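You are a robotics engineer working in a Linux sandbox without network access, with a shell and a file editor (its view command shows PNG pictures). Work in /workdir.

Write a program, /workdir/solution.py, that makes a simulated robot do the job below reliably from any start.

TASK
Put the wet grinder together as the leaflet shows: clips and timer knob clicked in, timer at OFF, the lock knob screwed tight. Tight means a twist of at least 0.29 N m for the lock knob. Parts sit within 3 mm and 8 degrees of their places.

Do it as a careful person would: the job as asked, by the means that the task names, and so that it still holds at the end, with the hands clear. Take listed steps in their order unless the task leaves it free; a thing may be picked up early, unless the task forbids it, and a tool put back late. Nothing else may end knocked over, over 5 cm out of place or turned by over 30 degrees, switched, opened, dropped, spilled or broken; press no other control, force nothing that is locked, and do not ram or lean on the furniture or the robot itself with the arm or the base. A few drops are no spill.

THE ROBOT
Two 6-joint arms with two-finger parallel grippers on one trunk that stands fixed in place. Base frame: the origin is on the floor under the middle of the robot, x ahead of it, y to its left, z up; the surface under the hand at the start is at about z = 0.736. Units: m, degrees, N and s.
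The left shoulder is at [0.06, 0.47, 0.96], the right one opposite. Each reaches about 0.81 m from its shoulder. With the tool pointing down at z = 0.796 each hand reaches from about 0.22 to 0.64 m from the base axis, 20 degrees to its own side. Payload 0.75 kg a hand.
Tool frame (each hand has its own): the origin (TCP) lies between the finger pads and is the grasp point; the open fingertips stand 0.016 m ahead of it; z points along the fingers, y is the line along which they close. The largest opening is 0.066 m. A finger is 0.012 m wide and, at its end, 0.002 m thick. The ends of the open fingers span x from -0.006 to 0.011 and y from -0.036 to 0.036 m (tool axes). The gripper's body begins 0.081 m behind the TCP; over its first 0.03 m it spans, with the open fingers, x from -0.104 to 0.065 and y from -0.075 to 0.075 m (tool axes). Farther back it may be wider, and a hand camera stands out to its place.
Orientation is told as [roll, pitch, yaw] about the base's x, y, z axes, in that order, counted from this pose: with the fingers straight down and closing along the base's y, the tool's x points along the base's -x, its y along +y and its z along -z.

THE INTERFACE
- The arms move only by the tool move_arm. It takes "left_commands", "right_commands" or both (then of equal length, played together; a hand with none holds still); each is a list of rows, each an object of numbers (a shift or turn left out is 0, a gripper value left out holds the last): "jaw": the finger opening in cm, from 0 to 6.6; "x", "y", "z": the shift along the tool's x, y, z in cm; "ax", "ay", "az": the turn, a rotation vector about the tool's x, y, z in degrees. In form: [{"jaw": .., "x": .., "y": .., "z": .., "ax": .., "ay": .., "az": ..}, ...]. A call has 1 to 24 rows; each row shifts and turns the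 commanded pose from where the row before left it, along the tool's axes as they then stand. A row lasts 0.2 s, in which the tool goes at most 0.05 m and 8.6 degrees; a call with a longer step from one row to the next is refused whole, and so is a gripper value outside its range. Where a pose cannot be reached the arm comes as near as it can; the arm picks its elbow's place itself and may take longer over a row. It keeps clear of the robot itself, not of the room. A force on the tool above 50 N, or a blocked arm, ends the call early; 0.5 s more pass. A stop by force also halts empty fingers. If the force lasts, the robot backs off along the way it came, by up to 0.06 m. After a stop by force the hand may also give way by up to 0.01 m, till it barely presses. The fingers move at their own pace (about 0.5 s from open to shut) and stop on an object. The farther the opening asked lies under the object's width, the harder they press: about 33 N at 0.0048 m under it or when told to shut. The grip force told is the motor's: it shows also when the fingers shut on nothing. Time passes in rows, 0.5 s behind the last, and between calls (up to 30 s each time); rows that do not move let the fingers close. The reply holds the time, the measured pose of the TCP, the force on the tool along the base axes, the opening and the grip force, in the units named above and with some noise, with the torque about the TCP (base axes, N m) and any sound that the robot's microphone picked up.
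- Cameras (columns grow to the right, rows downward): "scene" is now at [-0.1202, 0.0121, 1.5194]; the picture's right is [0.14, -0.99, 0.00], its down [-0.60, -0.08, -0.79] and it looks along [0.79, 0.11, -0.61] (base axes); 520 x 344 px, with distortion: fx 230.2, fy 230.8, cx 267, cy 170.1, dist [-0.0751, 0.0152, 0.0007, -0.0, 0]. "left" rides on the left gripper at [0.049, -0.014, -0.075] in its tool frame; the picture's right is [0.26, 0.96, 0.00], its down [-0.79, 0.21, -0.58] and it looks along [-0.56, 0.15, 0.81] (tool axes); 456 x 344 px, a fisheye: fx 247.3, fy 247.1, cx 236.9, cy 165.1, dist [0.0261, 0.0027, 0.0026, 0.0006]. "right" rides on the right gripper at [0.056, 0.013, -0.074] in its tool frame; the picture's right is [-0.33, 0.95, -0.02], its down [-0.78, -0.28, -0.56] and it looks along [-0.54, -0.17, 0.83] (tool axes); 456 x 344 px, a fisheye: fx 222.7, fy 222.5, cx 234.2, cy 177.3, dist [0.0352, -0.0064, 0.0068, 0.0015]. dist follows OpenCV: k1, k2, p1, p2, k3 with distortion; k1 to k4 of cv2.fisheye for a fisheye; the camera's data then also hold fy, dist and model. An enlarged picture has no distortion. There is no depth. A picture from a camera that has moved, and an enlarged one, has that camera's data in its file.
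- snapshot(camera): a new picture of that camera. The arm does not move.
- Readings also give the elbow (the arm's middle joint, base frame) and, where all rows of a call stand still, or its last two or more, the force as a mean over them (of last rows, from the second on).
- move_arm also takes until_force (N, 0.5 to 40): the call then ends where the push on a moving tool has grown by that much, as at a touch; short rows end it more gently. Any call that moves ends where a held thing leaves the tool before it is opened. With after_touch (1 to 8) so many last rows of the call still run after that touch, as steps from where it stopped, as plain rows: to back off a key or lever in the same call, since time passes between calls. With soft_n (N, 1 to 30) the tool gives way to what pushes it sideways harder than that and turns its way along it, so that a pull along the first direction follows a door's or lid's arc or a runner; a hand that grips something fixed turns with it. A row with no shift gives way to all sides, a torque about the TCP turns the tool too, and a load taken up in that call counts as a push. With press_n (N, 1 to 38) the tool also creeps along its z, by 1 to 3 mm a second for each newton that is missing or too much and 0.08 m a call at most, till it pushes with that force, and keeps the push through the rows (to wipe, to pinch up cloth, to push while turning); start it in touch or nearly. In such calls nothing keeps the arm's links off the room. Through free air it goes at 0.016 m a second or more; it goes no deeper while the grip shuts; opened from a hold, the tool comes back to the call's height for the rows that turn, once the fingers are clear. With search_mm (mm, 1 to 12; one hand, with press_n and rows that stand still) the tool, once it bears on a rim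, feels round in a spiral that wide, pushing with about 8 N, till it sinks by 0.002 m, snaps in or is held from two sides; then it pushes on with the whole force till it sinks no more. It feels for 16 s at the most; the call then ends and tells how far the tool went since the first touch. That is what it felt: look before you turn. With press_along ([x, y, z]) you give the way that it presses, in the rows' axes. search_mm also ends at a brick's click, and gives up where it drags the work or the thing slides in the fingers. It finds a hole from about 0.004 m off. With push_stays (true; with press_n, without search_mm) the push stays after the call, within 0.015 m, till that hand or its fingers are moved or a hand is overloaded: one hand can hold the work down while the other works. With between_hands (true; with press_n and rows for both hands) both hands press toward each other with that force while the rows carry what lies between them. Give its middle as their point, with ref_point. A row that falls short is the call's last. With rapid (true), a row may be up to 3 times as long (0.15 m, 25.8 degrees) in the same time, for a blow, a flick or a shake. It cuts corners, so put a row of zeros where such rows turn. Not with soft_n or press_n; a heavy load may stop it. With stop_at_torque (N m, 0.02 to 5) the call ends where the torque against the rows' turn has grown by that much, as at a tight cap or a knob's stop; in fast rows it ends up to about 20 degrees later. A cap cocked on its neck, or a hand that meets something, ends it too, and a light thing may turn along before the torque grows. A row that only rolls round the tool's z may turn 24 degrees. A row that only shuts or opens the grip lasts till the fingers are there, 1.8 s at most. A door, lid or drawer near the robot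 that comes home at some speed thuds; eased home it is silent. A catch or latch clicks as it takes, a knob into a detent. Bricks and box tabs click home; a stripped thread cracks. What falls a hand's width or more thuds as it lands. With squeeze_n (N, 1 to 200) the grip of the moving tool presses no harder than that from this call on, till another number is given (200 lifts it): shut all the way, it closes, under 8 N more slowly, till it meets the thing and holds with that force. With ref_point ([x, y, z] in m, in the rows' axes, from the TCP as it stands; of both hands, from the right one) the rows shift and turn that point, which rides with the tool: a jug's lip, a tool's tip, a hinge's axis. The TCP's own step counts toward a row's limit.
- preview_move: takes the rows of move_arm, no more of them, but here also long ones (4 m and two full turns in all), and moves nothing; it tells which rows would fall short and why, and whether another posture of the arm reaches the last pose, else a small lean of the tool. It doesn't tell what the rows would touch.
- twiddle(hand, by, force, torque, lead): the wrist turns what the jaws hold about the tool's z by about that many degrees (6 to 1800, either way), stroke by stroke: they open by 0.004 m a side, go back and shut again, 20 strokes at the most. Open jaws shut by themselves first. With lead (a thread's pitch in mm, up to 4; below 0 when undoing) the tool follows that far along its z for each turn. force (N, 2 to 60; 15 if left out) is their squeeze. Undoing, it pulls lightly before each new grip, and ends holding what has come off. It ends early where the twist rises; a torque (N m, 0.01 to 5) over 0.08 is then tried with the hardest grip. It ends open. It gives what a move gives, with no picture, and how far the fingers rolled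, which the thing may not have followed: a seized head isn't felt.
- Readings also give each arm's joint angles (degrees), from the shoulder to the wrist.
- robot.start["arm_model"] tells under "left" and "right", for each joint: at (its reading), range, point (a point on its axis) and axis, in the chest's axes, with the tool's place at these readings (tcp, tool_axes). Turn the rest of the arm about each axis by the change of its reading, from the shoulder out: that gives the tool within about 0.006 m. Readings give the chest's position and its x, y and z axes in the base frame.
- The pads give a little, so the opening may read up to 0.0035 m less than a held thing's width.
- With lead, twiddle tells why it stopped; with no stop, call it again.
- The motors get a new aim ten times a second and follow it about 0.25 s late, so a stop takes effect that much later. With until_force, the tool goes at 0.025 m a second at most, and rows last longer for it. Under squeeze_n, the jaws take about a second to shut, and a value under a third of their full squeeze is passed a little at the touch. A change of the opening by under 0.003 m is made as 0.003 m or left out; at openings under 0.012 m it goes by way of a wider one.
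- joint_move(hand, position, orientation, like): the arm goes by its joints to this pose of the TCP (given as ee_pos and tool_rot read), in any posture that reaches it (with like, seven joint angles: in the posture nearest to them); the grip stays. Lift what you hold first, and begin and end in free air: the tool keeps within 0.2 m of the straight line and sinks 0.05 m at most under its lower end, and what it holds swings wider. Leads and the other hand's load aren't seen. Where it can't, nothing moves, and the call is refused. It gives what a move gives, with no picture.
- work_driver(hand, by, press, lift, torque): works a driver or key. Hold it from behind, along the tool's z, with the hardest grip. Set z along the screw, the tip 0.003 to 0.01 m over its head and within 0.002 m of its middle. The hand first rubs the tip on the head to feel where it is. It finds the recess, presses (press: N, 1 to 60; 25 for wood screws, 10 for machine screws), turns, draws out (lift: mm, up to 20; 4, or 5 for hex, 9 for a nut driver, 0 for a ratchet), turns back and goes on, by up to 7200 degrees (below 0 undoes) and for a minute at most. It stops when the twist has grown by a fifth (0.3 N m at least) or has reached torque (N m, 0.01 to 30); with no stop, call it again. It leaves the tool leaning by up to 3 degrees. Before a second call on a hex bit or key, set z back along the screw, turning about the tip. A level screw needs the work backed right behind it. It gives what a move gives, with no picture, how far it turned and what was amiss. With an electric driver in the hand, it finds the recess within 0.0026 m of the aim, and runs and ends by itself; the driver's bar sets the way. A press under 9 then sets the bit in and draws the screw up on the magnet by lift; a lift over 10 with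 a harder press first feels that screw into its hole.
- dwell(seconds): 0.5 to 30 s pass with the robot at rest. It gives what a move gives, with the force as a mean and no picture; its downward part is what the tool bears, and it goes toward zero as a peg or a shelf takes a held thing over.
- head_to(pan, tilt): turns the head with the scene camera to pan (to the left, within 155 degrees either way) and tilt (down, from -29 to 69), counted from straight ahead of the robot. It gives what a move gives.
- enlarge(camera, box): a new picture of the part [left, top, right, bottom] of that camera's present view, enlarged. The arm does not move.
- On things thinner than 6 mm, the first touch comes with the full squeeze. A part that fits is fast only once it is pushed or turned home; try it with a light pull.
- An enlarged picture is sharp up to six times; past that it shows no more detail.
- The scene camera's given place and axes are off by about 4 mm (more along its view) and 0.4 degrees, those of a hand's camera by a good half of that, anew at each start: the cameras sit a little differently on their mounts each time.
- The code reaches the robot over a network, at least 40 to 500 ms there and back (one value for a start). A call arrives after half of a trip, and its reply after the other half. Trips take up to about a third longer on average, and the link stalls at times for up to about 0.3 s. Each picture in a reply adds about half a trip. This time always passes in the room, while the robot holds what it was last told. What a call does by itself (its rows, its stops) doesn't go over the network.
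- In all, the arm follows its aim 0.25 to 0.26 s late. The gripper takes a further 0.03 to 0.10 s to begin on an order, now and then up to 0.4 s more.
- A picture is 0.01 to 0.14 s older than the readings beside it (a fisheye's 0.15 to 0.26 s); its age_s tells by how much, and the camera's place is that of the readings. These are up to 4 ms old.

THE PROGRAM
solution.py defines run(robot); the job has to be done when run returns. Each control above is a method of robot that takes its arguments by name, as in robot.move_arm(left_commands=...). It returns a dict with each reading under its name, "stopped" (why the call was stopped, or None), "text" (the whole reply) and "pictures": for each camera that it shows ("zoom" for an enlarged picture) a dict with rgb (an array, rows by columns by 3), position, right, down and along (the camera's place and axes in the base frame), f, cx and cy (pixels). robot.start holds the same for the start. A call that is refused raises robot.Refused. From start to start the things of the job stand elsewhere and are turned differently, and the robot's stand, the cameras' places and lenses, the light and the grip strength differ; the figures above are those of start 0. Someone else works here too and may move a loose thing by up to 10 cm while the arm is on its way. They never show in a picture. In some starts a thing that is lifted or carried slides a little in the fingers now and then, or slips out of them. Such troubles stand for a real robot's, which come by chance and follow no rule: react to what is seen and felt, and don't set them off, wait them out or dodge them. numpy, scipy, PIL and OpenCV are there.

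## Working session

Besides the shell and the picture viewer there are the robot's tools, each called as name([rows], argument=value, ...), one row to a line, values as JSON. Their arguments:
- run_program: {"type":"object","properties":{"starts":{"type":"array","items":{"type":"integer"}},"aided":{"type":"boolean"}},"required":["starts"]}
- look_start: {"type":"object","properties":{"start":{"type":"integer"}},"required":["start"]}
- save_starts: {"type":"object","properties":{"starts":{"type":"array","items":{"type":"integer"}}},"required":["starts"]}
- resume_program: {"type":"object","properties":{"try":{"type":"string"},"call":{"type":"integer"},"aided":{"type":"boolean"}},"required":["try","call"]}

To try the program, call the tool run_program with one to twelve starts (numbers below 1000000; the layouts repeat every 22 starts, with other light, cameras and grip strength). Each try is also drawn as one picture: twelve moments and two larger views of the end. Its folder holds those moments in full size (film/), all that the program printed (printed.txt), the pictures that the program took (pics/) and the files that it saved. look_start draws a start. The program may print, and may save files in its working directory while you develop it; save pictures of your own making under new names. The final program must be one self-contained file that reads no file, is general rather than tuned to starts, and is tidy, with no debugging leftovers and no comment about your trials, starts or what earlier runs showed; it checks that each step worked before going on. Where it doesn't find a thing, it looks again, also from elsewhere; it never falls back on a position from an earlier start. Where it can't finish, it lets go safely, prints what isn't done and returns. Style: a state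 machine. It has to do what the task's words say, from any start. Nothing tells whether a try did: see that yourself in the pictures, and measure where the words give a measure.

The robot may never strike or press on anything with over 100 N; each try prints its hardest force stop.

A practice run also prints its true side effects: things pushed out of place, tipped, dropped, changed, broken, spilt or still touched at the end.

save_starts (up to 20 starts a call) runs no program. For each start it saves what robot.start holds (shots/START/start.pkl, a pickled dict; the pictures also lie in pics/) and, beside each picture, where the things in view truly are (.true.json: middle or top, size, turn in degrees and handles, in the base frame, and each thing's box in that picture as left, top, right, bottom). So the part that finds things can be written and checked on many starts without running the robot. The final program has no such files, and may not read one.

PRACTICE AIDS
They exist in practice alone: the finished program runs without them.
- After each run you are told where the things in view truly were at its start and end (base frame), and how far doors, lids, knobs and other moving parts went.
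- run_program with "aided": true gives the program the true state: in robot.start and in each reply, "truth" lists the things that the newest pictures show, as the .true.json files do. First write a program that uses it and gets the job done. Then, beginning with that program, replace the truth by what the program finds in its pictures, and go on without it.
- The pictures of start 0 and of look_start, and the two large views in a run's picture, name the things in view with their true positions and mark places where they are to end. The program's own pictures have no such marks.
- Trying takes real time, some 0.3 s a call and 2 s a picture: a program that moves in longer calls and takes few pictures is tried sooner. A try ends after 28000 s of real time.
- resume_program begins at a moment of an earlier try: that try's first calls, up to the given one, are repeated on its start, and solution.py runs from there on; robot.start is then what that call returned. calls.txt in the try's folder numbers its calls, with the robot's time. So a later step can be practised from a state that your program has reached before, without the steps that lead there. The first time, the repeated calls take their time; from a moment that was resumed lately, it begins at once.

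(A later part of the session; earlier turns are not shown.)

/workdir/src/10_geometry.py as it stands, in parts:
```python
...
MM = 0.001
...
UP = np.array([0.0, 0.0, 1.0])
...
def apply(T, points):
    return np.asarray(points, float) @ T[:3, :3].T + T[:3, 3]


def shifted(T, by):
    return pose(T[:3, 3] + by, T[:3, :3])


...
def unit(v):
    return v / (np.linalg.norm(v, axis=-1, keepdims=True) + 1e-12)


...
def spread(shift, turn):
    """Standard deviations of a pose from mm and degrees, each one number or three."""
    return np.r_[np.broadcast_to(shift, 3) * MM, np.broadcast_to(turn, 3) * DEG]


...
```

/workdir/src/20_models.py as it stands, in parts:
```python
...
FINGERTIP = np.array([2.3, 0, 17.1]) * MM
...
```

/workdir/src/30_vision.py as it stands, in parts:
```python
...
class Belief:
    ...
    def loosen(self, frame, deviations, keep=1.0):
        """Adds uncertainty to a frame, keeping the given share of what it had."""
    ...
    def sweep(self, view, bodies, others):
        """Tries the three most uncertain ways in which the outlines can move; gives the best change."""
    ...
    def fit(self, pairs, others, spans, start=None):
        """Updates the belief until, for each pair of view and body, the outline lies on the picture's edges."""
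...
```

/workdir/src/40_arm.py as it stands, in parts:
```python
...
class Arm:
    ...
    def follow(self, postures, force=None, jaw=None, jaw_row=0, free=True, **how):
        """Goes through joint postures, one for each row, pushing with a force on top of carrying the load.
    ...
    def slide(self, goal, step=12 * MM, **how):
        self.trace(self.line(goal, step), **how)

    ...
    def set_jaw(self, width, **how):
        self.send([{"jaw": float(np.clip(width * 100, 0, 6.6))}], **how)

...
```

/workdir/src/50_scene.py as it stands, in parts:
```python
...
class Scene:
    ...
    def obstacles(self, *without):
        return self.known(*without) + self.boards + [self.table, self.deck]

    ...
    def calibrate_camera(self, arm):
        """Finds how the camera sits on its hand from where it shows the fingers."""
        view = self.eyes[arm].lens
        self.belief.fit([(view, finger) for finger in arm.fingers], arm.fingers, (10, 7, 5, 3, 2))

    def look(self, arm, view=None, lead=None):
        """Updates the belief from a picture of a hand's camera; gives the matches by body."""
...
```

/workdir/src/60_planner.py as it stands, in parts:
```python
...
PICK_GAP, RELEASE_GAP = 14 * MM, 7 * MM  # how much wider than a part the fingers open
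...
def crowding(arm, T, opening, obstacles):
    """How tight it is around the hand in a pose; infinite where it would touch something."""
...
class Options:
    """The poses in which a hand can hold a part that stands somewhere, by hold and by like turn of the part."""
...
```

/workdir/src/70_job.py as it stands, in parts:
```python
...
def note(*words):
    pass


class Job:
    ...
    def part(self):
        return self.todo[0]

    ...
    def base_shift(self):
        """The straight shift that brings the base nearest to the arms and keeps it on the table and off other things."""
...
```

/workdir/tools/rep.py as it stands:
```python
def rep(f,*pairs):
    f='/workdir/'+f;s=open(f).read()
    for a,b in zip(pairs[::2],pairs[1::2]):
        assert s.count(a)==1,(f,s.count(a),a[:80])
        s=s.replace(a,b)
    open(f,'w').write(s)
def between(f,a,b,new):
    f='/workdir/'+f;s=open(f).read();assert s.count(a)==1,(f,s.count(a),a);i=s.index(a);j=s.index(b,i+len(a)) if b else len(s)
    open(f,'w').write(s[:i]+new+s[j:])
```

```bash
cd /workdir && cat src/60_planner.py src/70_job.py
```

```text
# ---------------------------------------------------------------- planning holds and ways

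PICK_GAP, RELEASE_GAP = 14 * MM, 7 * MM  # how much wider than a part the fingers open
HOVER = 35 * MM


def distances(points, obstacles, limit):
    low, high = (f(points.reshape(-1, 3), axis=0) for f in (np.min, np.max))
    near = [body for body in obstacles
            if np.linalg.norm(body.middle - np.clip(body.middle, low, high)) < 1.1 * body.shape.reach + limit]
    return np.min([np.full(points.shape[:-1], limit)] + [body.distance(points, limit) for body in near], axis=0)


def strain(arm, poses):
    """How awkward hand poses are for an arm; infinite where it does not reach them."""
    q = arm.joints(poses)
    _, _, elbow, roll, pitch, spin = np.moveaxis(np.abs(q) / DEG, -1, 0)
    cost = (0.5 * (np.maximum(40 - elbow, 0) / 12) ** 2 + 0.2 * (roll / 70) ** 2
            + 0.2 * (np.maximum(28 - pitch, 0) / 8) ** 2 + 0.25 * (spin / 140) ** 4)
    return np.where(leeway(q) > 1.5 * DEG, cost, np.inf)


def crowding(arm, T, opening, obstacles):
    """How tight it is around the hand in a pose; infinite where it would touch something."""
    points, need = arm.cloud(min(opening, WIDEST))
    for some in (slice(None, None, 12), slice(None)):
        room = (distances(apply(T, points[some]), obstacles, 15 * MM) / need[some]).min()
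        if room < 0.6:
            return np.inf
    return 1.5 * max(2 - room, 0) ** 3


class Options:
    """The poses in which a hand can hold a part that stands somewhere, by hold and by like turn of the part."""

    def __init__(self, arm, part, where, grips, widths, extra, rise, obstacles):
        self.arm, self.widths, self.obstacles = arm, widths, obstacles
        self.poses = (where @ part.sized(part.kind.alike))[None] @ grips[:, None]
        slant = self.poses[..., 2, 1]
        self.cost = np.where((self.poses[..., 2, 2] < 0.05) & (np.abs(slant) < 0.6), extra[:, None] + (slant / 0.3) ** 2, np.inf)
        fair = np.isfinite(self.cost)
        self.cost[fair] += strain(arm, self.poses[fair]) + strain(arm, pose(rise * UP) @ self.poses[fair])
        self.checked = np.isinf(self.cost)

    def best(self, hold=None):
        """The cost, the hold and the pose of the best option; the room is checked only as far as is needed."""
        while True:
            h = self.cost.min(1).argmin() if hold is None else hold
            index = h, self.cost[h].argmin()
            if self.checked[index]:
                return self.cost[index], h, self.poses[index]
            self.cost[index] += crowding(self.arm, self.poses[index], self.widths[h], self.obstacles)
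            self.checked[index] = True

    def by_hold(self):
        return np.array([self.best(h)[0] for h in range(len(self.cost))])


class Plan:
    """Which arm takes a part in which hold, and where it sets it down on the way, if it has to."""

    def __init__(self, cost, arm, part, hold, hand, stopover=None):
        self.cost, self.arm, self.part, self.stopover = cost, arm, part, stopover
        self.width = part.kind.holds[hold].width * part.scale
        self.grip = inverse(part.world) @ hand


class Planner:
    def __init__(self, scene):
        self.scene = scene
        self.uneven = []  # places on the boards where nothing should be set down

    def rise(self, part):
        """How high over its seat a part is free to move sideways."""
        bottom = apply(part.seat.world, part.cloud())[:, 2].min()
        rim = self.scene.drum.point(self.scene.drum.shape.top * UP)[2] if "cradle" in (part.name, part.kind.on) else 0
        return max(part.kind.entry * part.scale, rim - bottom) + 10 * MM

    def options(self, arm, part, where, gap, rise, extra):
        grips = part.sized([hold.T for hold in part.kind.holds])
        grips[:, :3, 3] += (part.scale - 1) * grips[:, :3, :3] @ FINGERTIP
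        widths = [hold.width * part.scale + gap for hold in part.kind.holds]
        return Options(arm, part, where, grips, widths, extra, rise, self.scene.obstacles(part))

    def plan(self, part):
        """The easiest way to bring a part to its seat, or None."""
        arms, own = self.scene.arms, np.array([hold.cost for hold in part.kind.holds])
        take = {arm: self.options(arm, part, part.world, PICK_GAP, HOVER, 0 * own) for arm in arms}
        seat = {arm: self.options(arm, part, part.seat.world, RELEASE_GAP, self.rise(part), own).by_hold() for arm in arms}
        plans = []
        for arm in arms:
            costs = take[arm].by_hold() + seat[arm]
            plans.append(Plan(costs.min(), arm, part, *take[arm].best(costs.argmin())[1:]))
        best, detour = min(plans, key=lambda plan: plan.cost), 5.0
        if best.cost > detour + min(costs.min() for costs in seat.values()):
            legs = []
            for extra, where in self.stopovers(part):
                down = [self.options(arm, part, where, RELEASE_GAP, HOVER, take[arm].cost.min(1) + extra + detour)
                        for arm in arms if np.isfinite(take[arm].cost).any()]
                up = [self.options(arm, part, where, PICK_GAP, HOVER, seat[arm]) for arm in arms if np.isfinite(seat[arm]).any()]
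                legs += [(a.cost.min() + b.cost.min(), a, b, where) for a in down for b in up
                         if a.cost.min() + b.cost.min() < best.cost]
            for bound, down, up, where in sorted(legs, key=lambda leg: leg[0]):
                if bound > best.cost - 0.5:
                    break
                if down.cost.min() + up.best()[0] < best.cost and down.best()[0] + up.best()[0] < best.cost:
                    best = Plan(down.best()[0] + up.best()[0], down.arm, part, *take[down.arm].best(down.best()[1])[1:], where)
        return best if np.isfinite(best.cost) else None

    def stopovers(self, part):
        """Free places on the boards and along the rim of the base where a part can lie for a new hold, with a cost."""
        scene, base = self.scene, self.scene.base
        radius = np.linalg.norm(part.shape.half[:2])
        top = base.shape.solids[0].corners
        middle, half = (top.max(0) + top.min(0)) / 2, np.ptp(top, axis=0) / 2 - radius - 10 * MM
        rim = [middle + half * (x, y, 0) for s in (-1, 1) for t in np.linspace(-0.85, 0.85, 7) for x, y in ((s, t), (t, s))]
        spots = scene.ground(np.vstack([base.point(rim), GRID[::8, ::8].reshape(-1, 3)]), part)
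        around = scene.ground(spots[:, None] + (radius + 4 * MM) * Round.spokes(1, 0.7), part)
        free = distances(spots + 8 * MM * UP, scene.known(part, base), 0.1) > radius + 8 * MM
        free &= (np.ptp(around[..., 2], axis=1) < MM) & (spots[:, 2] > scene.table.at[2] + MM)
        for point in self.uneven + [base.at]:
            free &= np.linalg.norm((spots - point)[:, :2], axis=1) > radius + 0.06
        far = np.max([np.linalg.norm((spots - arm.root[:3, 3])[:, :2], axis=1) for arm in scene.arms], axis=0)
        on_base = np.arange(len(spots)) < len(rim)
        chosen = np.flatnonzero(free)[np.argsort((far - on_base)[free])][:(free & on_base).sum() + 16]
        rest = part.kind.rests[1 if part.name == "clip" else 0]
        return [(1.0 * (on_base[k] and part.name == "stone"), part.resting(spots[k], rot_z(yaw * DEG) @ rest))
                for k in chosen for yaw in np.arange(0, part.kind.period(rest), 20)]

    def placing(self, arm, part, where, rise):
        """The best pose of the hand for setting down the part as it now holds it."""
        options = Options(arm, part, where, arm.hand.seen_from(part)[None], [arm.width + RELEASE_GAP], np.zeros(1), rise,
                          self.scene.obstacles(part))
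        reachable = options.poses[0, options.cost[0].argmin()], options.cost.min()
        cost, _, T = options.best()
        if np.isinf(reachable[1]):
            raise Trouble(f"the {part.name} cannot be set down as it lies in the hand")
        return T if np.isfinite(cost) else reachable[0]

    # ways through free air

    @staticmethod
    def ladder(arm, q, ceiling):
        """Postures that raise the hand step by step, drawing it in where the arm does not reach."""
        rungs, T = [q], arm.pose_at(q)
        while T[2, 3] < ceiling:
            T = shifted(T, 15 * MM * UP)
            for _ in range(12):
                q = arm.joints(T)
                if q[2] < min(LOWEST[2] + DEG, rungs[0][2]):
                    T = shifted(T, -3 * MM * rot_z(q[0])[:, 0])
                elif q[4] < min(18 * DEG, rungs[0][4]) or abs(q[3] - rungs[-1][3]) > 15 * DEG:
                    T = pose(T[:3, 3], arm.pose_at(np.r_[q[:3], rungs[-1][3:]])[:3, :3])
                else:
                    break
            if leeway(q) < -2 * DEG:
                break
            rungs.append(q)
        return np.array(rungs)

    @staticmethod
    def paced(corners, pace):
        """Postures, one for each row, along a line of postures."""
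        corners = np.vstack([np.linspace(a, b, int(np.abs(b - a).max() / 0.1) + 2)[:-1]
                             for a, b in zip(corners, corners[1:])] + [corners[-1:]])
        poses = [forward(q)[0] for q in corners]
        steps = np.array([difference(b, a) for a, b in zip(poses, poses[1:])])
        rows = np.max([np.linalg.norm(steps[:, :3], axis=1) / 0.042, np.linalg.norm(steps[:, 3:], axis=1) / (7.8 * DEG),
                       np.abs(np.diff(corners, axis=0)).max(1) / (14 * DEG)], axis=0) / pace
        way = np.r_[0, np.cumsum(rows + 1e-6)]
        return np.array([np.interp(eased(int(way[-1]) + 3) * way[-1], way, joint) for joint in corners.T]).T

    def route(self, arm, goal):
        """Postures that lead the hand, with what it holds, over everything to a pose."""
        points, obstacles = arm.cloud(WIDEST if arm.held is None else arm.width)[0][::3], self.scene.obstacles(arm.held)
        if arm.held:
            points = np.vstack([points, apply(arm.held.seen_from(arm.hand), arm.held.cloud())])
        if leeway(arm.joints(goal)) < -2 * DEG:
            raise Trouble(f"the {arm.side} arm does not reach that far")
        ladders = [self.ladder(arm, q, self.scene.table.at[2] + 0.36) for q in (arm.q, arm.joints(goal))]
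        heights = [np.array([arm.pose_at(q)[2, 3] for q in ladder]) for ladder in ladders]
        best = (-np.inf, 0, 0)
        for level in np.arange(min(h[0] for h in heights), max(h[-1] for h in heights) + 0.02, 0.02):
            i, j = (min((h < level).sum(), len(h) - 1) for h in heights)
            a, b = ladders[0][i], ladders[1][j]
            room = min(distances(apply(arm.pose_at(q), points), obstacles, 20 * MM).min()
                       for q in np.linspace(a, b, int(np.abs((b - a) * [3, 3, 2, 1, 1, 0.5]).max() / 0.1) + 2))
            best = max(best, (room - 0.01 * level, i, j))
            if room >= min(16 * MM, 0.1 * np.abs(b - a).max()):
                break
        _, i, j = best
        return self.paced(np.vstack([ladders[0][:i + 1], ladders[1][j::-1]]), 0.6 if arm.load > 0.2 else 1.0)


# ---------------------------------------------------------------- the job

def note(*words):
    pass


class Job:
    """A state machine: each state is a method that does one step, checks it and returns the next state."""

    def __init__(self, robot):
        self.robot = robot
        self.belief = Belief()
        self.arms = [Arm(robot, side, self.belief) for side in ("left", "right")]
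        self.scene = Scene(robot, self.belief, self.arms)
        self.planner = Planner(self.scene)
        self.todo = self.scene.parts[1:]
        self.arm = self.plan = None
        self.setbacks = 0

    @property
    def part(self):
        return self.todo[0]

    def run(self, state=None):
        state = state or self.survey
        while state:
            try:
                state = self.step(state)
            except (Trouble, self.robot.Refused) as trouble:
                print(trouble)
                self.setbacks += 1
                state = self.recover if self.setbacks < 3 else None

    def step(self, state):
        return state()

    # moves and looks that several states use

    @staticmethod
    def home(arm):
        return tool_pose((0.25, arm.sign * 0.44, 1.08), 0, 0)

    def use(self, arm):
        """Only one arm is over the table at a time."""
        if self.arm not in (None, arm):
            self.travel(self.home(self.arm))
            self.arm.jump(self.arm.joints(self.home(self.arm)))
        self.arm = arm

    def travel(self, goal, jaw=None):
        way = self.planner.route(self.arm, goal)
        self.arm.follow(np.vstack([way, way[-1:]]), jaw=jaw, jaw_row=len(way) // 2)

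    def look(self, *lead):
        """Looks from the working hand; tells whether the given parts, as far as they show, are where they were expected."""
        matches = self.scene.look(self.arm)
        return all(matches[part].score > SEEN for part in lead if part in matches)

    def viewpoint(self, target, distance, turn=0, tilt=5, spin=0):
        """The hand's pose from which its camera looks at a target."""
        camera = self.arm.camera.T
        R = tool_pose(target, heading_of(target - self.arm.root[:3, 3]) + turn * DEG, tilt * DEG)[:3, :3] @ rot_z(spin * DEG)
        return pose(target - R @ (camera[:3, 3] + distance * camera[:3, 2]), R)

    def miss(self, goal):
        """Where the fingertips are against where a pose would have them."""
        return apply(self.arm.hand.world, FINGERTIP) - apply(goal, FINGERTIP)

    def settle(self, goal, tolerance=1.3 * MM, tries=3):
        for _ in range(tries):
            if np.linalg.norm(self.miss(goal) * [1, 1, 0.7]) < tolerance and np.linalg.norm(
                    difference(goal, self.arm.hand.world)[3:]) < DEG:
                return
            self.arm.slide(goal)

    def close_on(self, part, grip, width):
        """Comes down on a part from above, after a last look, and shuts the fingers on it."""
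        arm = self.arm
        self.travel(shifted(part.world @ grip, HOVER * UP), jaw=width + PICK_GAP)
        self.belief.loosen(part, spread((1, 1, 0.2), (0.2, 0.2, 2)))
        if not self.look(part):
            part.found = False
            raise Trouble(f"the {part.name} is not where it was")
        goal = part.world @ grip
        self.settle(shifted(goal, HOVER * UP), 4 * MM, 1)
        arm.slide(shifted(goal, 0.5 * MM * UP))
        self.settle(goal, 1.6 * MM, 2)
        note("at grip", self.miss(goal) / MM)
        if np.linalg.norm(self.miss(goal)) > 4.5 * MM:
            part.found = False
            raise Trouble(f"the fingers did not get round the {part.name}")
        arm.set_jaw(0)
        note("width", arm.width / MM, width / MM)
        if not -5 * MM < arm.width - width < 3 * MM:
            part.found = False
            raise Trouble(f"the fingers did not close on the {part.name}")

    def check_held(self):
        if abs(self.arm.width - self.plan.width) > 6 * MM:
            self.arm.held, self.part.found = None, False
            raise Trouble(f"the {self.part.name} has slipped out of the fingers")

    def look_at_held(self):
        self.check_held()
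        self.belief.loosen(self.arm.grip, spread((1.2, 0.2, 1.2), (1, 4, 1)))
        if not self.look(self.part):
            self.belief.loosen(self.arm.grip, spread((5, 0.3, 5), (4, 15, 4)))
            if not self.look(self.part):
                raise Trouble(f"the {self.part.name} does not lie well in the fingers")

    def placing(self, where):
        """The hand's pose, with the least turn from its present one, that brings the held part to a pose."""
        poses = where @ self.part.sized(self.part.kind.alike) @ self.arm.hand.seen_from(self.part)
        return poses[np.argmax((poses[:, :3, :3] * self.arm.hand.world[:3, :3]).sum((1, 2)))]

    def let_go(self, parent):
        arm, part = self.arm, self.arm.held
        self.belief.hang(part, parent)
        self.belief.loosen(part, spread(1.5, 3))
        arm.held = None
        arm.follow(arm.q[None], jaw=self.plan.width + RELEASE_GAP, free=False)

    # states

    def survey(self):
        for arm in self.arms:
            self.scene.calibrate_camera(arm)
            arm.jump(arm.joints(self.home(arm)))
        self.scene.survey()
        self.planner.uneven = [stone.at for stone in self.scene.named("stone")]
        return self.calibrate

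    def calibrate(self):
        """Learns how each hand truly stands against its readings from looks at the things on the table."""
        scene = self.scene
        for arm in self.arms:
            self.use(arm)
            near = np.mean([p.at for p in scene.known(scene.base) if arm.sign * (p.at - scene.base.at)[1] > 0], axis=0)
            top = scene.base.point(BASE_TOP * MM * UP)
            for view in ((near, 0.33, 0, -10, 0), (near, 0.3, 50, 20, 70), (near, 0.3, -50, 20, -70), (top, 0.32, 0, 10, 0)):
                goal = self.viewpoint(*view)
                if leeway(arm.joints(goal)) > 0:
                    self.travel(goal)
                    self.look()
        return self.pull_base

    def base_shift(self):
        """The straight shift that brings the base nearest to the arms and keeps it on the table and off other things."""
        scene, base = self.scene, self.scene.base
        outline = base.point(base.shape.solids[1].surface(0.02))
        outline = outline[outline[:, 2] < base.at[2] + 2 * MM]
        outline = outline[base.shape.solids[1].distance(base.local(outline + 0.02 * UP)) > -MM]
        outline = np.vstack([outline + z * UP for z in (0.005, 0.015, 0.04)])
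        shifts = np.array([(x, y, 0) for x in np.arange(0, -0.2, -0.005) for y in np.arange(-0.06, 0.061, 0.005)])
        others = scene.known(base) + scene.boards
        need = min(8 * MM, distances(outline, others, 0.01).min())
        moved = outline + shifts[:, None]
        free = distances(moved, others, 0.01).min(1) >= need
        free &= (moved[..., 0] - np.polyval(scene.front, moved[..., 1])).min(1) > 3 * MM
        left, right = (np.linalg.norm((base.at + shifts - arm.root[:3, 3])[:, :2], axis=1) for arm in self.arms)
        cost = np.maximum(right, 0.53) + 0.4 * np.maximum(left, 0.53) + 0.1 * np.linalg.norm(shifts, axis=1)
        for shift in shifts[free][np.argsort(cost[free])]:
            if distances(outline + np.linspace(0, shift, 12)[:, None], others, 0.01).min() >= need - MM:
                return shift
        return np.zeros(3)

    def pull_base(self):
        """Draws the base by its shaft toward the table's edge, where the hands can reach down into the drum."""
        base, shift = self.scene.base, self.base_shift()
        note("shift", shift)
        if np.linalg.norm(shift) < 15 * MM:
            return self.choose
        own = np.array([hold.cost for hold in base.kind.holds])
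        choices = []
        for arm in self.arms:
            options = self.planner.options(arm, base, base.world, 2 * PICK_GAP, HOVER, own + 0.3 * (arm is not self.arm))
            options.obstacles = self.scene.obstacles()
            choices.append(Plan(options.best()[0], arm, base, *options.best()[1:]))
        plan = min(choices, key=lambda choice: choice.cost)
        self.use(plan.arm)
        arm = self.arm
        self.close_on(base, plan.grip, plan.width)
        for _ in range(5):
            shift = self.base_shift()
            length = np.linalg.norm(shift)
            if length < 8 * MM:
                break
            before = apply(arm.hand.world, FINGERTIP)
            goal = shifted(arm.hand.world, shift * min(1, 0.07 / length))
            goal[2, 3] = (base.world @ plan.grip)[2, 3]
            arm.slide(goal, 9 * MM, force=7 * unit(shift), free=False)
            arm.follow(np.array([arm.q] * 2), free=False)
            base.T = shifted(base.T, (apply(arm.hand.world, FINGERTIP) - before) * [1, 1, 0])
            self.belief.loosen(base, spread((3, 3, 0), (0, 0, 3)))
            self.look(base)
            note("pulled", shift, apply(arm.hand.world, FINGERTIP) - before, arm.width)
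            if arm.width < plan.width - 5 * MM:
                break
        arm.set_jaw(plan.width + 2 * PICK_GAP)
        self.belief.loosen(base, spread((0.5, 0.5, 0), (0, 0, 0.3)))
        arm.slide(shifted(arm.hand.world, 0.02 * UP - 0.07 * arm.hand.world[:3, 2]), 25 * MM)
        self.look(base)
        return self.choose

    def choose(self):
        """Plans the next part of the leaflet."""
        if not self.todo:
            return self.finish
        part = self.part
        if not part.found:
            return self.find
        holder = self.scene.named(part.kind.on)[0]
        taken = [other.seat.T for other in self.scene.named(part.name) if other not in self.todo]
        plans = []
        for T in part.sized(part.kind.seats):
            if not any(np.allclose(T, other, atol=0.01) for other in taken):
                part.seat = Frame(T, holder)
                plans.append((self.planner.plan(part), part.seat))
        self.plan, part.seat = min(plans, key=lambda entry: entry[0].cost if entry[0] else np.inf)
        if self.plan is None:
            raise Trouble(f"no hold brings the {part.name} to its place")
        note("plan", part.name, self.plan.arm.side, self.plan.cost, tilt_of(self.plan.grip) / DEG, self.plan.stopover is not None)
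        return self.pick

    def find(self):
        self.use(None)
        self.scene.search(self.scene.head, self.scene.overview())
        if not self.part.found:
            raise Trouble(f"the {self.part.name} is not to be seen")
        return self.choose

    def pick(self):
        plan, part = self.plan, self.part
        self.use(plan.arm)
        arm = self.arm
        self.close_on(part, plan.grip, plan.width)
        slid = (part.seen_from(arm.hand) @ plan.grip)[:3] @ np.r_[FINGERTIP, 1] - FINGERTIP
        self.belief.put(arm.grip, arm.hand, pose(FINGERTIP), spread((1, 0.4, 1), (1.5, 2, 1.5)))
        self.belief.put(part, arm.grip, pose(slid * [1, 0, 1] - FINGERTIP) @ inverse(plan.grip), spread(0, 0))
        arm.held = part
        arm.slide(shifted(arm.hand.world, HOVER * UP))
        self.check_held()
        return self.carry if plan.stopover is None else self.set_aside

    def set_aside(self):
        """Lays the part down where it can be taken in a better hold or by the other hand."""
        arm, part, where = self.arm, self.part, self.plan.stopover
        self.travel(shifted(self.planner.placing(arm, part, where, HOVER), 20 * MM * UP))
        self.look_at_held()
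        arm.slide(shifted(self.placing(where), -MM * UP), 7 * MM, free=False)
        self.let_go(self.scene.table)
        arm.slide(shifted(arm.hand.world, HOVER * UP))
        part.found = self.look(part)
        return self.choose

    def carry(self):
        part = self.part
        rise = self.planner.rise(part)
        self.travel(shifted(self.planner.placing(self.arm, part, part.seat.world, rise), rise * UP))
        return self.align

    def align(self):
        """Brings the held part exactly over its seat."""
        part = self.part
        above = (part.kind.entry * part.scale + 7 * MM) * UP
        self.belief.loosen(self.scene.base, spread((0.3, 0.3, 0.1), (0, 0, 0.2)))
        for _ in range(4):
            self.look_at_held()
            goal = shifted(self.placing(part.seat.world), above)
            twist = difference(goal, self.arm.hand.world)
            note("align", twist / spread(1, 1), difference(self.arm.grip.T, pose(FINGERTIP)) / spread(1, 1))
            if (np.abs(twist) < spread((3, 3, 12), 2)).all():
                break
            self.arm.slide(goal)
        self.settle(goal, MM)
        return self.insert

    def insert(self):
        arm, part = self.arm, self.part
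        goal = self.placing(part.seat.world)
        entry = part.kind.entry * part.scale
        for height in [h for h in (entry - 6 * MM, entry - 24 * MM) if h > 4 * MM] + [-2 * MM]:
            arm.slide(shifted(goal, height * UP), 8 * MM, free=False)
            note("insert", height / MM, self.miss(goal) / MM, arm.reply[arm.side + "_contact_force"])
            if self.miss(goal)[2] > height + 7 * MM:
                arm.slide(shifted(goal, (entry + 7 * MM) * UP), free=False)
                self.setbacks += 1
                if self.setbacks > 3:
                    raise Trouble(f"the {part.name} does not go into its place")
                return self.align
        return self.release

    def release(self):
        arm, part = self.arm, self.part
        self.let_go(part.seat.parent)
        arm.slide(shifted(arm.hand.world, HOVER * UP))
        seen = self.look(part)
        errors = [difference(part.T @ T, part.seat.T) for T in part.sized(part.kind.alike)]
        error = min(errors, key=lambda twist: np.linalg.norm(twist[3:]))
        note("seated", part.name, seen, error / spread(1, 1))
        self.todo.pop(0)
        self.setbacks = 0
        return self.choose

    def recover(self):
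        arm = self.arm
        if arm and not arm.held:
            arm.set_jaw(min(arm.width + 0.02, WIDEST))
            self.use(None)
        return self.choose if not (arm and arm.held) else None

    def finish(self):
        self.use(None)


def run(robot):
    Job(robot).run()
```

```bash
cd /workdir; cat dev/hook.py dev/dbg.py dev/off.py tools/build.py tools/calls.py tools/rep.py tools/mont.py; cat /tmp/x.py
```

```text
import pickle,time,os,sys,traceback
np.set_printoptions(suppress=True,linewidth=200,precision=3)
def overlay(view,bodies,others,k=1.5,label=''):
    im=cv2.resize(cv2.cvtColor(view.raw,cv2.COLOR_RGB2BGR),None,fx=k,fy=k,interpolation=cv2.INTER_CUBIC)
    for b in bodies:
        _,uv,n=view.outline(b,others,gap=2.5)
        if len(uv):
            for p,s in zip((uv+.5)*k-.5,view.agreement(uv,n)): cv2.circle(im,(int(p[0]*8),int(p[1]*8)),6,(0,255,0) if s>.3 else (255,0,255),-1,cv2.LINE_AA,3)
    cv2.putText(im,label,(2,14),0,.5,(0,0,0),3);cv2.putText(im,label,(2,14),0,.5,(0,255,255))
    return im
_vi=View.__init__
def _vinit(self,picture,camera): _vi(self,picture,camera);self.raw=np.asarray(picture['rgb'],np.uint8)
View.__init__=_vinit
TRUE={'grinder motor base':'base','drive coupling':'coupling','grinder drum':'drum','seal collar':'collar','roller cradle':'cradle','roller stone':'stone','batter wiper':'wiper','thrust washer':'washer','drum cover':'cover','axle clip':'clip','lock knob':'lock knob','timer knob':'timer knob','pressure sleeve':'sleeve'}
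class Proxy:
    def __init__(s,robot): s.r=robot;s.n=0;s.t=0;s.truth=None;s.log=[]
    def __getstate__(s): return dict(n=s.n,t=s.t,truth=None,log=[])
    def __setstate__(s,d): s.__dict__.update(d)
    def __getattr__(s,k):
        a=getattr(s.__dict__['r'],k)
        if k in('start','Refused'): return a
        def f(**kw):
            s.n+=1;r=a(**kw);s.t=r.get('time_s',s.t)
            if r.get('pictures'): s.truth=r.get('truth')
            s.log.append((s.n,k,kw,{x:y for x,y in r.items() if x not in('pictures','truth')}))
            x=[l for l in r['text'].splitlines() if any(w in l.lower() for w in('sound','heard','click','thud','crack'))]
            if x: note('SOUND',x)
            return r
        return f
PX=None;LOGF=None;NP=[0];JOB=None
def note(*w):
    print('%d %.0fs'%(PX.n,PX.t),*[np.round(x,1 if np.abs(x).max()>.9 else 3).tolist() if isinstance(x,(np.ndarray,float)) else x for x in w],file=LOGF,flush=True)
_ob=Belief.observe
def _observe(self,view,bodies,others,*a,**k):
    m=_ob(self,view,bodies,others,*a,**k);p=JOB.todo[0] if JOB.todo else None
    cv2.imwrite('v%03d.jpg'%PX.n,overlay(view,list(m)+(JOB.arm.fingers if JOB.arm else []),others,label=' '*22+'%s %s'%(JOB.now,p and p.name)))
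    s=' '.join('%s:%.2f/%d'%(b.name[:4],x.score,x.count) for b,x in m.items() if b in(p,JOB.scene.base,JOB.scene.cradle) or x.score<.4)
    e=''
    for b in m:
        T=[b.middle-t['centre'] for t in PX.truth or [] if TRUE.get(t['name'])==b.name]
        if T and b in(p,JOB.scene.base): e+=' %s%s'%(b.name[:4],(min(T,key=np.linalg.norm)*1000).round(1).tolist())
    note('  look',len(m),s,e);return m
Belief.observe=_observe
class Done(Exception): pass
def _step(self,state):
    self.now=state.__name__;name=self.todo[0].name if self.todo else '-'
    note('==',self.now,name,'cpu %.0f'%time.process_time())
    class Pk(pickle.Pickler):
        def persistent_id(s,o):
            if isinstance(o,type) and globals().get(o.__name__) is o and o.__module__==Job.__module__: return o.__name__
            return SHAPES.get(id(o))
    with open('ck_%03d_%s_%s.pkl'%(PX.n,self.now,name.split()[0]),'wb') as f: Pk(f).dump(self)
    if STOP(self.now,name): raise Done
    try: return state()
    except Trouble as t: note('TROUBLE',t);raise
Job.step=_step
View.__getstate__=lambda s:{k:v for k,v in vars(s).items() if k not in('rgb','tone','fields','raw')}
KINDS=catalogue();catalogue=lambda:KINDS
SHAPES={**{id(k):('kind',i) for i,k in enumerate(KINDS)},**{id(k.shape):('shape',i) for i,k in enumerate(KINDS)},**{id(v):('finger',i) for i,v in FINGERS.items()}}
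STOP=lambda state,part:False
RESUME=None;AFTER=None
def unpickle(path):
    class Up(pickle.Unpickler):
        def persistent_load(s,i): return globals()[i] if isinstance(i,str) else FINGERS[i[1]] if i[0]=='finger' else KINDS[i[1]] if i[0]=='kind' else KINDS[i[1]].shape
    return Up(open(path,'rb')).load()
def run(robot):
    global PX,LOGF,JOB
    LOGF=open('log.txt','w')
    try:
        if RESUME and robot.start.get('time_s',1)>0:
            JOB=unpickle(RESUME);PX=JOB.robot;PX.r=robot
            AFTER(JOB) if AFTER else JOB.run(getattr(JOB,JOB.now))
        else:
            PX=Proxy(robot);JOB=Job(PX);JOB.run()
    except Done: pass
    except Exception: print(traceback.format_exc()[-900:])
    pickle.dump(PX.log,open('calls.pkl','wb'));print('left:',[p.name for p in JOB.todo][:1])
import glob
for f in sorted(glob.glob('/workdir/src/*.py'))+['/workdir/dev/hook.py','/workdir/dev/dbg.py']: exec(compile(open(f).read(),f,'exec'))
def note(*w): print(*w)
def ck(run,n): return unpickle(sorted(glob.glob('/workdir/runs/%s/ck_%s*'%(run,n)))[-1])
import glob,sys
s=''.join(open(f).read() for f in sorted(glob.glob('/workdir/src/*.py')))
for f in sys.argv[1:]: s+='\n\n'+open(f).read()
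open('/workdir/solution.py','w').write(s)
compile(s,'solution.py','exec');print(len(s.splitlines()),'lines')
import pickle,sys,glob
d=sorted(glob.glob('/workdir/runs/'+sys.argv[1]+'*'))[-1]
for n,k,kw,r in pickle.load(open(d+'/calls.pkl','rb')):
    if str(n) in sys.argv[2:]: print(n,k,{a:(len(b) if 'comm' in a else b) for a,b in kw.items()},r['text'])
def rep(f,*pairs):
    f='/workdir/'+f;s=open(f).read()
    for a,b in zip(pairs[::2],pairs[1::2]):
        assert s.count(a)==1,(f,s.count(a),a[:80])
        s=s.replace(a,b)
    open(f,'w').write(s)
def between(f,a,b,new):
    f='/workdir/'+f;s=open(f).read();assert s.count(a)==1,(f,s.count(a),a);i=s.index(a);j=s.index(b,i+len(a)) if b else len(s)
    open(f,'w').write(s[:i]+new+s[j:])
import sys
from PIL import Image, ImageDraw
# usage: mont.py out cols scale files...
out,cols,scale=sys.argv[1],int(sys.argv[2]),float(sys.argv[3])
fs=sys.argv[4:]
ims=[Image.open(f).convert('RGB') for f in fs]
ims=[i.resize((int(i.width*scale),int(i.height*scale)),Image.BICUBIC) for i in ims]
w=max(i.width for i in ims);h=max(i.height for i in ims)
W=Image.new('RGB',(w*cols,h*((len(ims)+cols-1)//cols)))
for k,i in enumerate(ims):
    d=ImageDraw.Draw(i); t='/'.join(fs[k].split('/')[-3:]).replace('/pics','').replace('.png','')
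    d.rectangle([0,0,6*len(t)+2,11],fill=(0,0,0)); d.text((1,0),t,fill=(255,255,0))
    W.paste(i,(w*(k%cols),h*(k//cols)))
W.save(out)
STOP=lambda s,p:p=='clip'
```

```bash
cd /workdir && ls runs | tail -8; ls runs/017_start11 | head -80; ls pics start0/pics; cat runs/017_start11/log.txt | tail -40
```

```text
014_start0
015_start0
015_start1
015_start4
015_start9
016_start11
017_start11
017_start9
calls.pkl
calls.txt
ck_000_survey_coupling.pkl
ck_012_calibrate_coupling.pkl
ck_030_pull_base_coupling.pkl
ck_045_choose_coupling.pkl
ck_045_pick_coupling.pkl
ck_051_carry_coupling.pkl
ck_053_align_coupling.pkl
ck_055_insert_coupling.pkl
ck_058_release_coupling.pkl
ck_061_choose_drum.pkl
ck_061_pick_drum.pkl
ck_068_recover_drum.pkl
ck_071_choose_drum.pkl
ck_071_find_drum.pkl
ck_074_choose_drum.pkl
ck_074_pick_drum.pkl
ck_080_recover_drum.pkl
ck_083_choose_drum.pkl
ck_083_find_drum.pkl
ck_085_choose_drum.pkl
ck_085_pick_drum.pkl
film
film.png
log.txt
pics
printed.txt
solution.py
v014.jpg
v016.jpg
v018.jpg
v020.jpg
v024.jpg
v026.jpg
v028.jpg
v030.jpg
v032.jpg
v039.jpg
v042.jpg
v045.jpg
v047.jpg
v054.jpg
v061.jpg
v065.jpg
v076.jpg
v087.jpg
pics:

start0/pics:
000_left.json
000_left.png
000_right.json
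000_right.png
000_scene.json
000_scene.png
45 70s plan coupling right 2.5 135.0 False
45 70s == pick coupling cpu 20
47 76s   look 5 base:0.67/34 coup:0.89/182  base[-1.0, -0.7, -4.4] coup[0.1, -0.3, -0.7]
49 79s at grip [0.473, 0.294, -0.725]
50 81s width 50.2 50.8
51 82s == carry coupling cpu 20
53 90s == align coupling cpu 21
54 90s   look 5 base:0.92/234 coup:0.78/178 crad:0.60/197  base[-1.0, -0.5, -4.1] coup[1.0, 1.1, -1.3]
54 90s align [0.4, 1.0, 0.2, 0.1, 0.1, 0.6] [-0.016, -0.089, 0.604, 0.077, -0.291, -0.103]
55 92s == insert coupling cpu 21
56 93s insert 124.1 [-0.3, -1.6, 121.9] [3.0, 4.6, 6.6]
57 94s insert 106.1 [0.7, 0.3, 108.2] [5.1, 6.2, 6.5]
58 98s insert -2.0 [1.4, 1.1, -0.5] [2.1, 4.9, 7.2]
58 98s == release coupling cpu 21
61 101s   look 5 base:0.84/786 coup:0.75/122 crad:0.34/119  base[-0.9, -0.6, -4.2] coup[0.0, -0.5, -0.7]
61 101s seated coupling True [0.564, 0.292, -0.371, -0.076, 0.269, -0.165]
61 101s == choose drum cpu 21
61 101s plan drum left 1.5 145.0 False
61 101s == pick drum cpu 22
65 111s   look 4 base:0.28/137 drum:0.88/245 crad:0.02/12  base[-0.9, -0.8, -4.3] drum[-0.6, -2.3, -0.9]
68 115s at grip [5.2, -1.0, 11.9]
68 115s TROUBLE the fingers did not get round the drum
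68 115s == recover drum cpu 22
71 122s == choose drum cpu 22
71 122s == find drum cpu 22
74 122s == choose drum cpu 23
74 122s plan drum left 1.5 145.0 False
74 122s == pick drum cpu 23
76 128s   look 3 base:0.26/136 drum:0.90/246  base[-0.8, -0.9, -4.3] drum[0.7, -1.5, -1.6]
80 133s at grip [4.5, -0.4, 11.5]
80 133s TROUBLE the fingers did not get round the drum
80 133s == recover drum cpu 24
83 140s == choose drum cpu 24
83 140s == find drum cpu 24
85 140s == choose drum cpu 25
85 140s plan drum left 1.5 145.0 False
85 140s == pick drum cpu 25
87 146s   look 3 base:0.30/137 drum:0.89/245  base[-0.8, -0.9, -4.2] drum[0.4, -1.5, -1.7]
91 151s at grip [5.2, -1.0, 11.6]
91 151s TROUBLE the fingers did not get round the drum
```

View /workdir/start0/pics/000_scene.png

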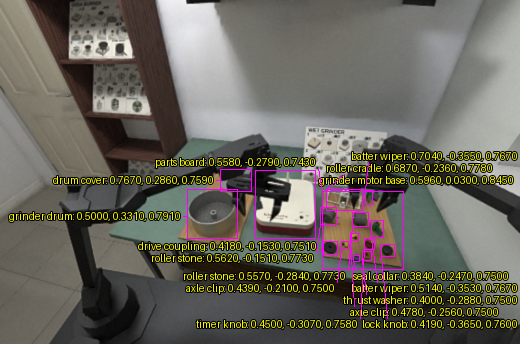

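```bash
cd /workdir && cat > /tmp/e.py <<'EOF'
from rep import *
rep('src/50_scene.py','''        self.belief.fit([(view, finger) for finger in arm.fingers], arm.fingers, (10, 7, 5, 3, 2))''',
'''        start = self.belief.sweep(view, arm.fingers, arm.fingers)
        self.belief.fit([(view, finger) for finger in arm.fingers], arm.fingers, (6, 4, 3, 2, 1.5), start)''')
rep('src/60_planner.py','''        return Options(arm, part, where, grips, widths, extra, rise, self.scene.obstacles(part))

    def plan''','''        if (arm, part.kind) not in self.fouling:
            self.fouling[arm, part.kind] = np.array([crowding(arm, part.world @ T, width - gap + PICK_GAP, [part])
                                                     for T, width in zip(grips, widths)]) / 2
        return Options(arm, part, where, grips, widths, extra + self.fouling[arm, part.kind], rise, self.scene.obstacles(part))

    def plan''',
'''should be set down
''','''should be set down
        self.fouling = {}  # by arm and kind: how near the hand comes to the part itself in each hold
''')
rep('src/70_job.py','''        matches = self.scene.look(self.arm)
        return all(''','''        matches = self.scene.look(self.arm, lead=lead)
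        return all(''')
between('src/70_job.py','        for _ in range(5):\n            shift = self.base_shift()','        arm.set_jaw(plan.width + 2','''        for _ in range(5):
            shift = self.base_shift()
            length = np.linalg.norm(shift)
            if length < 8 * MM:
                break
            before = apply(arm.hand.world, FINGERTIP)
            goal = shifted(arm.hand.world, shift * min(1, 0.07 / length))
            goal[2, 3] = (base.world @ plan.grip)[2, 3]
            try:
                arm.slide(goal, 5 * MM, force=6 * unit(shift) + 5 * UP, free=False)
            except Trouble as trouble:
                note(trouble)
            arm.follow(np.array([arm.q] * 2), free=False)
            base.T = shifted(base.T, (apply(arm.hand.world, FINGERTIP) - before) * [1, 1, 0])
            self.belief.loosen(base, spread((4, 4, 0), (0, 0, 3)))
            self.look(base)
            note("pulled", shift, apply(arm.hand.world, FINGERTIP) - before, arm.width, arm.reply[arm.side + "_contact_force"])
            if arm.width < plan.width - 5 * MM:
                break
''')
EOF
PYTHONPATH=tools python /tmp/e.py && python tools/build.py dev/hook.py dev/dbg.py /tmp/x.py; grep -n "pull_base" -A14 runs/017_start9/log.txt | head -40; python tools/calls.py 017_start9 36 37 38 | cut -c1-900
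```

```text
1908 lines
11:30 40s == pull_base coupling cpu 13
12-30 40s shift [-0.07, -0.02, 0.0]
13-32 47s   look 5 base:0.76/875 crad:0.39/184  base[2.2, -2.1, -4.3]
14-35 50s at grip [0.6, 0.3, -1.1]
15-36 51s width 9.0 11.5
16-37 54s TROUBLE the right arm was stopped: stopped in row 5 (right hand): the force on the tool passed its limit at 50 N (the readings are from after the stop); the commanded pose is now the measured one
17-37 54s == recover coupling cpu 17
18-41 62s == choose coupling cpu 17
19-41 62s plan coupling right 2.8 135.0 False
20-41 62s == pick coupling cpu 18
21-43 67s   look 4 base:0.50/32 coup:0.94/182  base[10.2, 5.4, -3.9] coup[2.1, 0.1, -1.9]
22-47 72s at grip [0.3, 1.8, 1.6]
23-48 73s width 50.2 52.3
24-49 75s == carry coupling cpu 18
25-51 82s == align coupling cpu 18
36 move_arm {'right_commands': 1} time_s: 51.3
left_ee_pos: [0.249, 0.4446, 1.0765]
left_tool_rot: [1.4, 2.4, -0.1]
left_contact_force: [8.0, 0.6, 6.3]
left_mean force: [8.47, 0.17, 5.82]
left_moment: [-0.06, -0.09, -0.06]
left_gripper_width: 0.066
left_grip_force: 0.1
left_joint angles: [8.7, -30.1, 0.0, 115.0, -1.0, 97.8, 8.4]
left_elbow: [-0.0381, 0.485, 1.249]
right_ee_pos: [0.4927, -0.0388, 0.8433]
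right_tool_rot: [-0.6, -49.8, -14.8]
right_contact_force: [14.6, 22.9, -1.3]
right_mean force: [11.68, 19.57, -2.73]
right_moment: [-0.15, 0.09, -0.24]
right_gripper_width: 0.009
right_grip_force: 33.2
right_joint angles: [58.8, 53.5, 0.0, 59.8, -55.1, 63.7, 98.6]
right_elbow: [0.2031, -0.233, 1.0911]
right joints allow a turn about the tool's z of: [70.0, -270.0]
chest position: [0.0003, 0.0002, 0.9599]
chest axes: [[1.0, 0.0, -0.0001], [0.0, 1.0, -0.0001], [0.0001, 0.0001, 1.0]]
head pan, tilt: [0.1, 46.9]
37 move_arm {'right_commands': 9} time_s: 53.8
left_ee_pos: [0.249, 0.4445, 1.0766]
left_tool_rot: [1.4, 2.4, -0.1]
left_contact_force: [1.1, -0.4, 1.3]
left_moment: [0.0, 0.29, 0.01]
left_gripper_width: 0.066
left_grip_force: 0.1
left_joint angles: [8.7, -30.1, 0.0, 115.0, -1.0, 97.8, 8.4]
left_elbow: [-0.0381, 0.485, 1.249]
right_ee_pos: [0.4843, -0.0453, 0.8433]
right_tool_rot: [0.8, -50.3, -16.0]
right_contact_force: [-17.4, -24.4, 2.1]
right_moment: [0.15, -0.1, 0.3]
right_gripper_width: 0.0093
right_grip_force: 32.7
right_joint angles: [59.3, 50.9, 0.0, 65.1, -56.9, 62.0, 102.5]
right_elbow: [0.1981, -0.2379, 1.1029]
right joints allow a turn about the tool's z of: [70.0, -270.0]
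chest position: [0.0001, 0.0, 0.9599]
chest axes: [[1.0, -0.0001, 0.0001], [0.0001, 1.0, 0.0001], [-0.0001, -0.0001, 1.0]]
head pan, tilt: [0.1, 46.9]
stops so far: 1, the hardest at 50 N
stopped in row 5 (right hand): the force on the tool passed its limit at 50 N (the readings are from after the stop); the commanded pose is now the measured one
38 move_arm {'right_commands': 1} time_s: 55.6
left_ee_pos: [0.249, 0.4446, 1.0766]
left_tool_rot: [1.4, 2.4, -0.1]
left_contact_force: [1.4, -0.1, 2.1]
left_mean force: [0.69, -0.5, 2.11]
left_moment: [-0.02, 0.34, 0.03]
left_gripper_width: 0.066
left_grip_force: 0.1
left_joint angles: [8.7, -30.1, 0.0, 115.0, -1.0, 97.8, 8.4]
left_elbow: [-0.0381, 0.485, 1.249]
right_ee_pos: [0.4842, -0.0456, 0.8434]
right_tool_rot: [0.6, -50.3, -16.0]
right_contact_force: [-4.5, -8.6, 1.0]
right_mean force: [-4.0, -7.57, 0.13]
right_moment: [0.25, 0.0, 0.24]
right_gripper_width: 0.0295
right_grip_force: 0.1
right_joint angles: [59.3, 51.0, 0.0, 65.0, -56.8, 62.2, 102.4]
right_elbow: [0.1981, -0.2371, 1.1028]
right joints allow a turn about the tool's z of: [70.0, -280.0]
chest position: [0.0002, 0.0001, 0.9599]
chest axes: [[1.0, 0.0, 0.0], [0.0, 1.0, 0.0], [0.0, 0.0, 1.0]]
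head pan, tilt: [0.1, 46.9]
stops so far: 1, the hardest at 50 N
```

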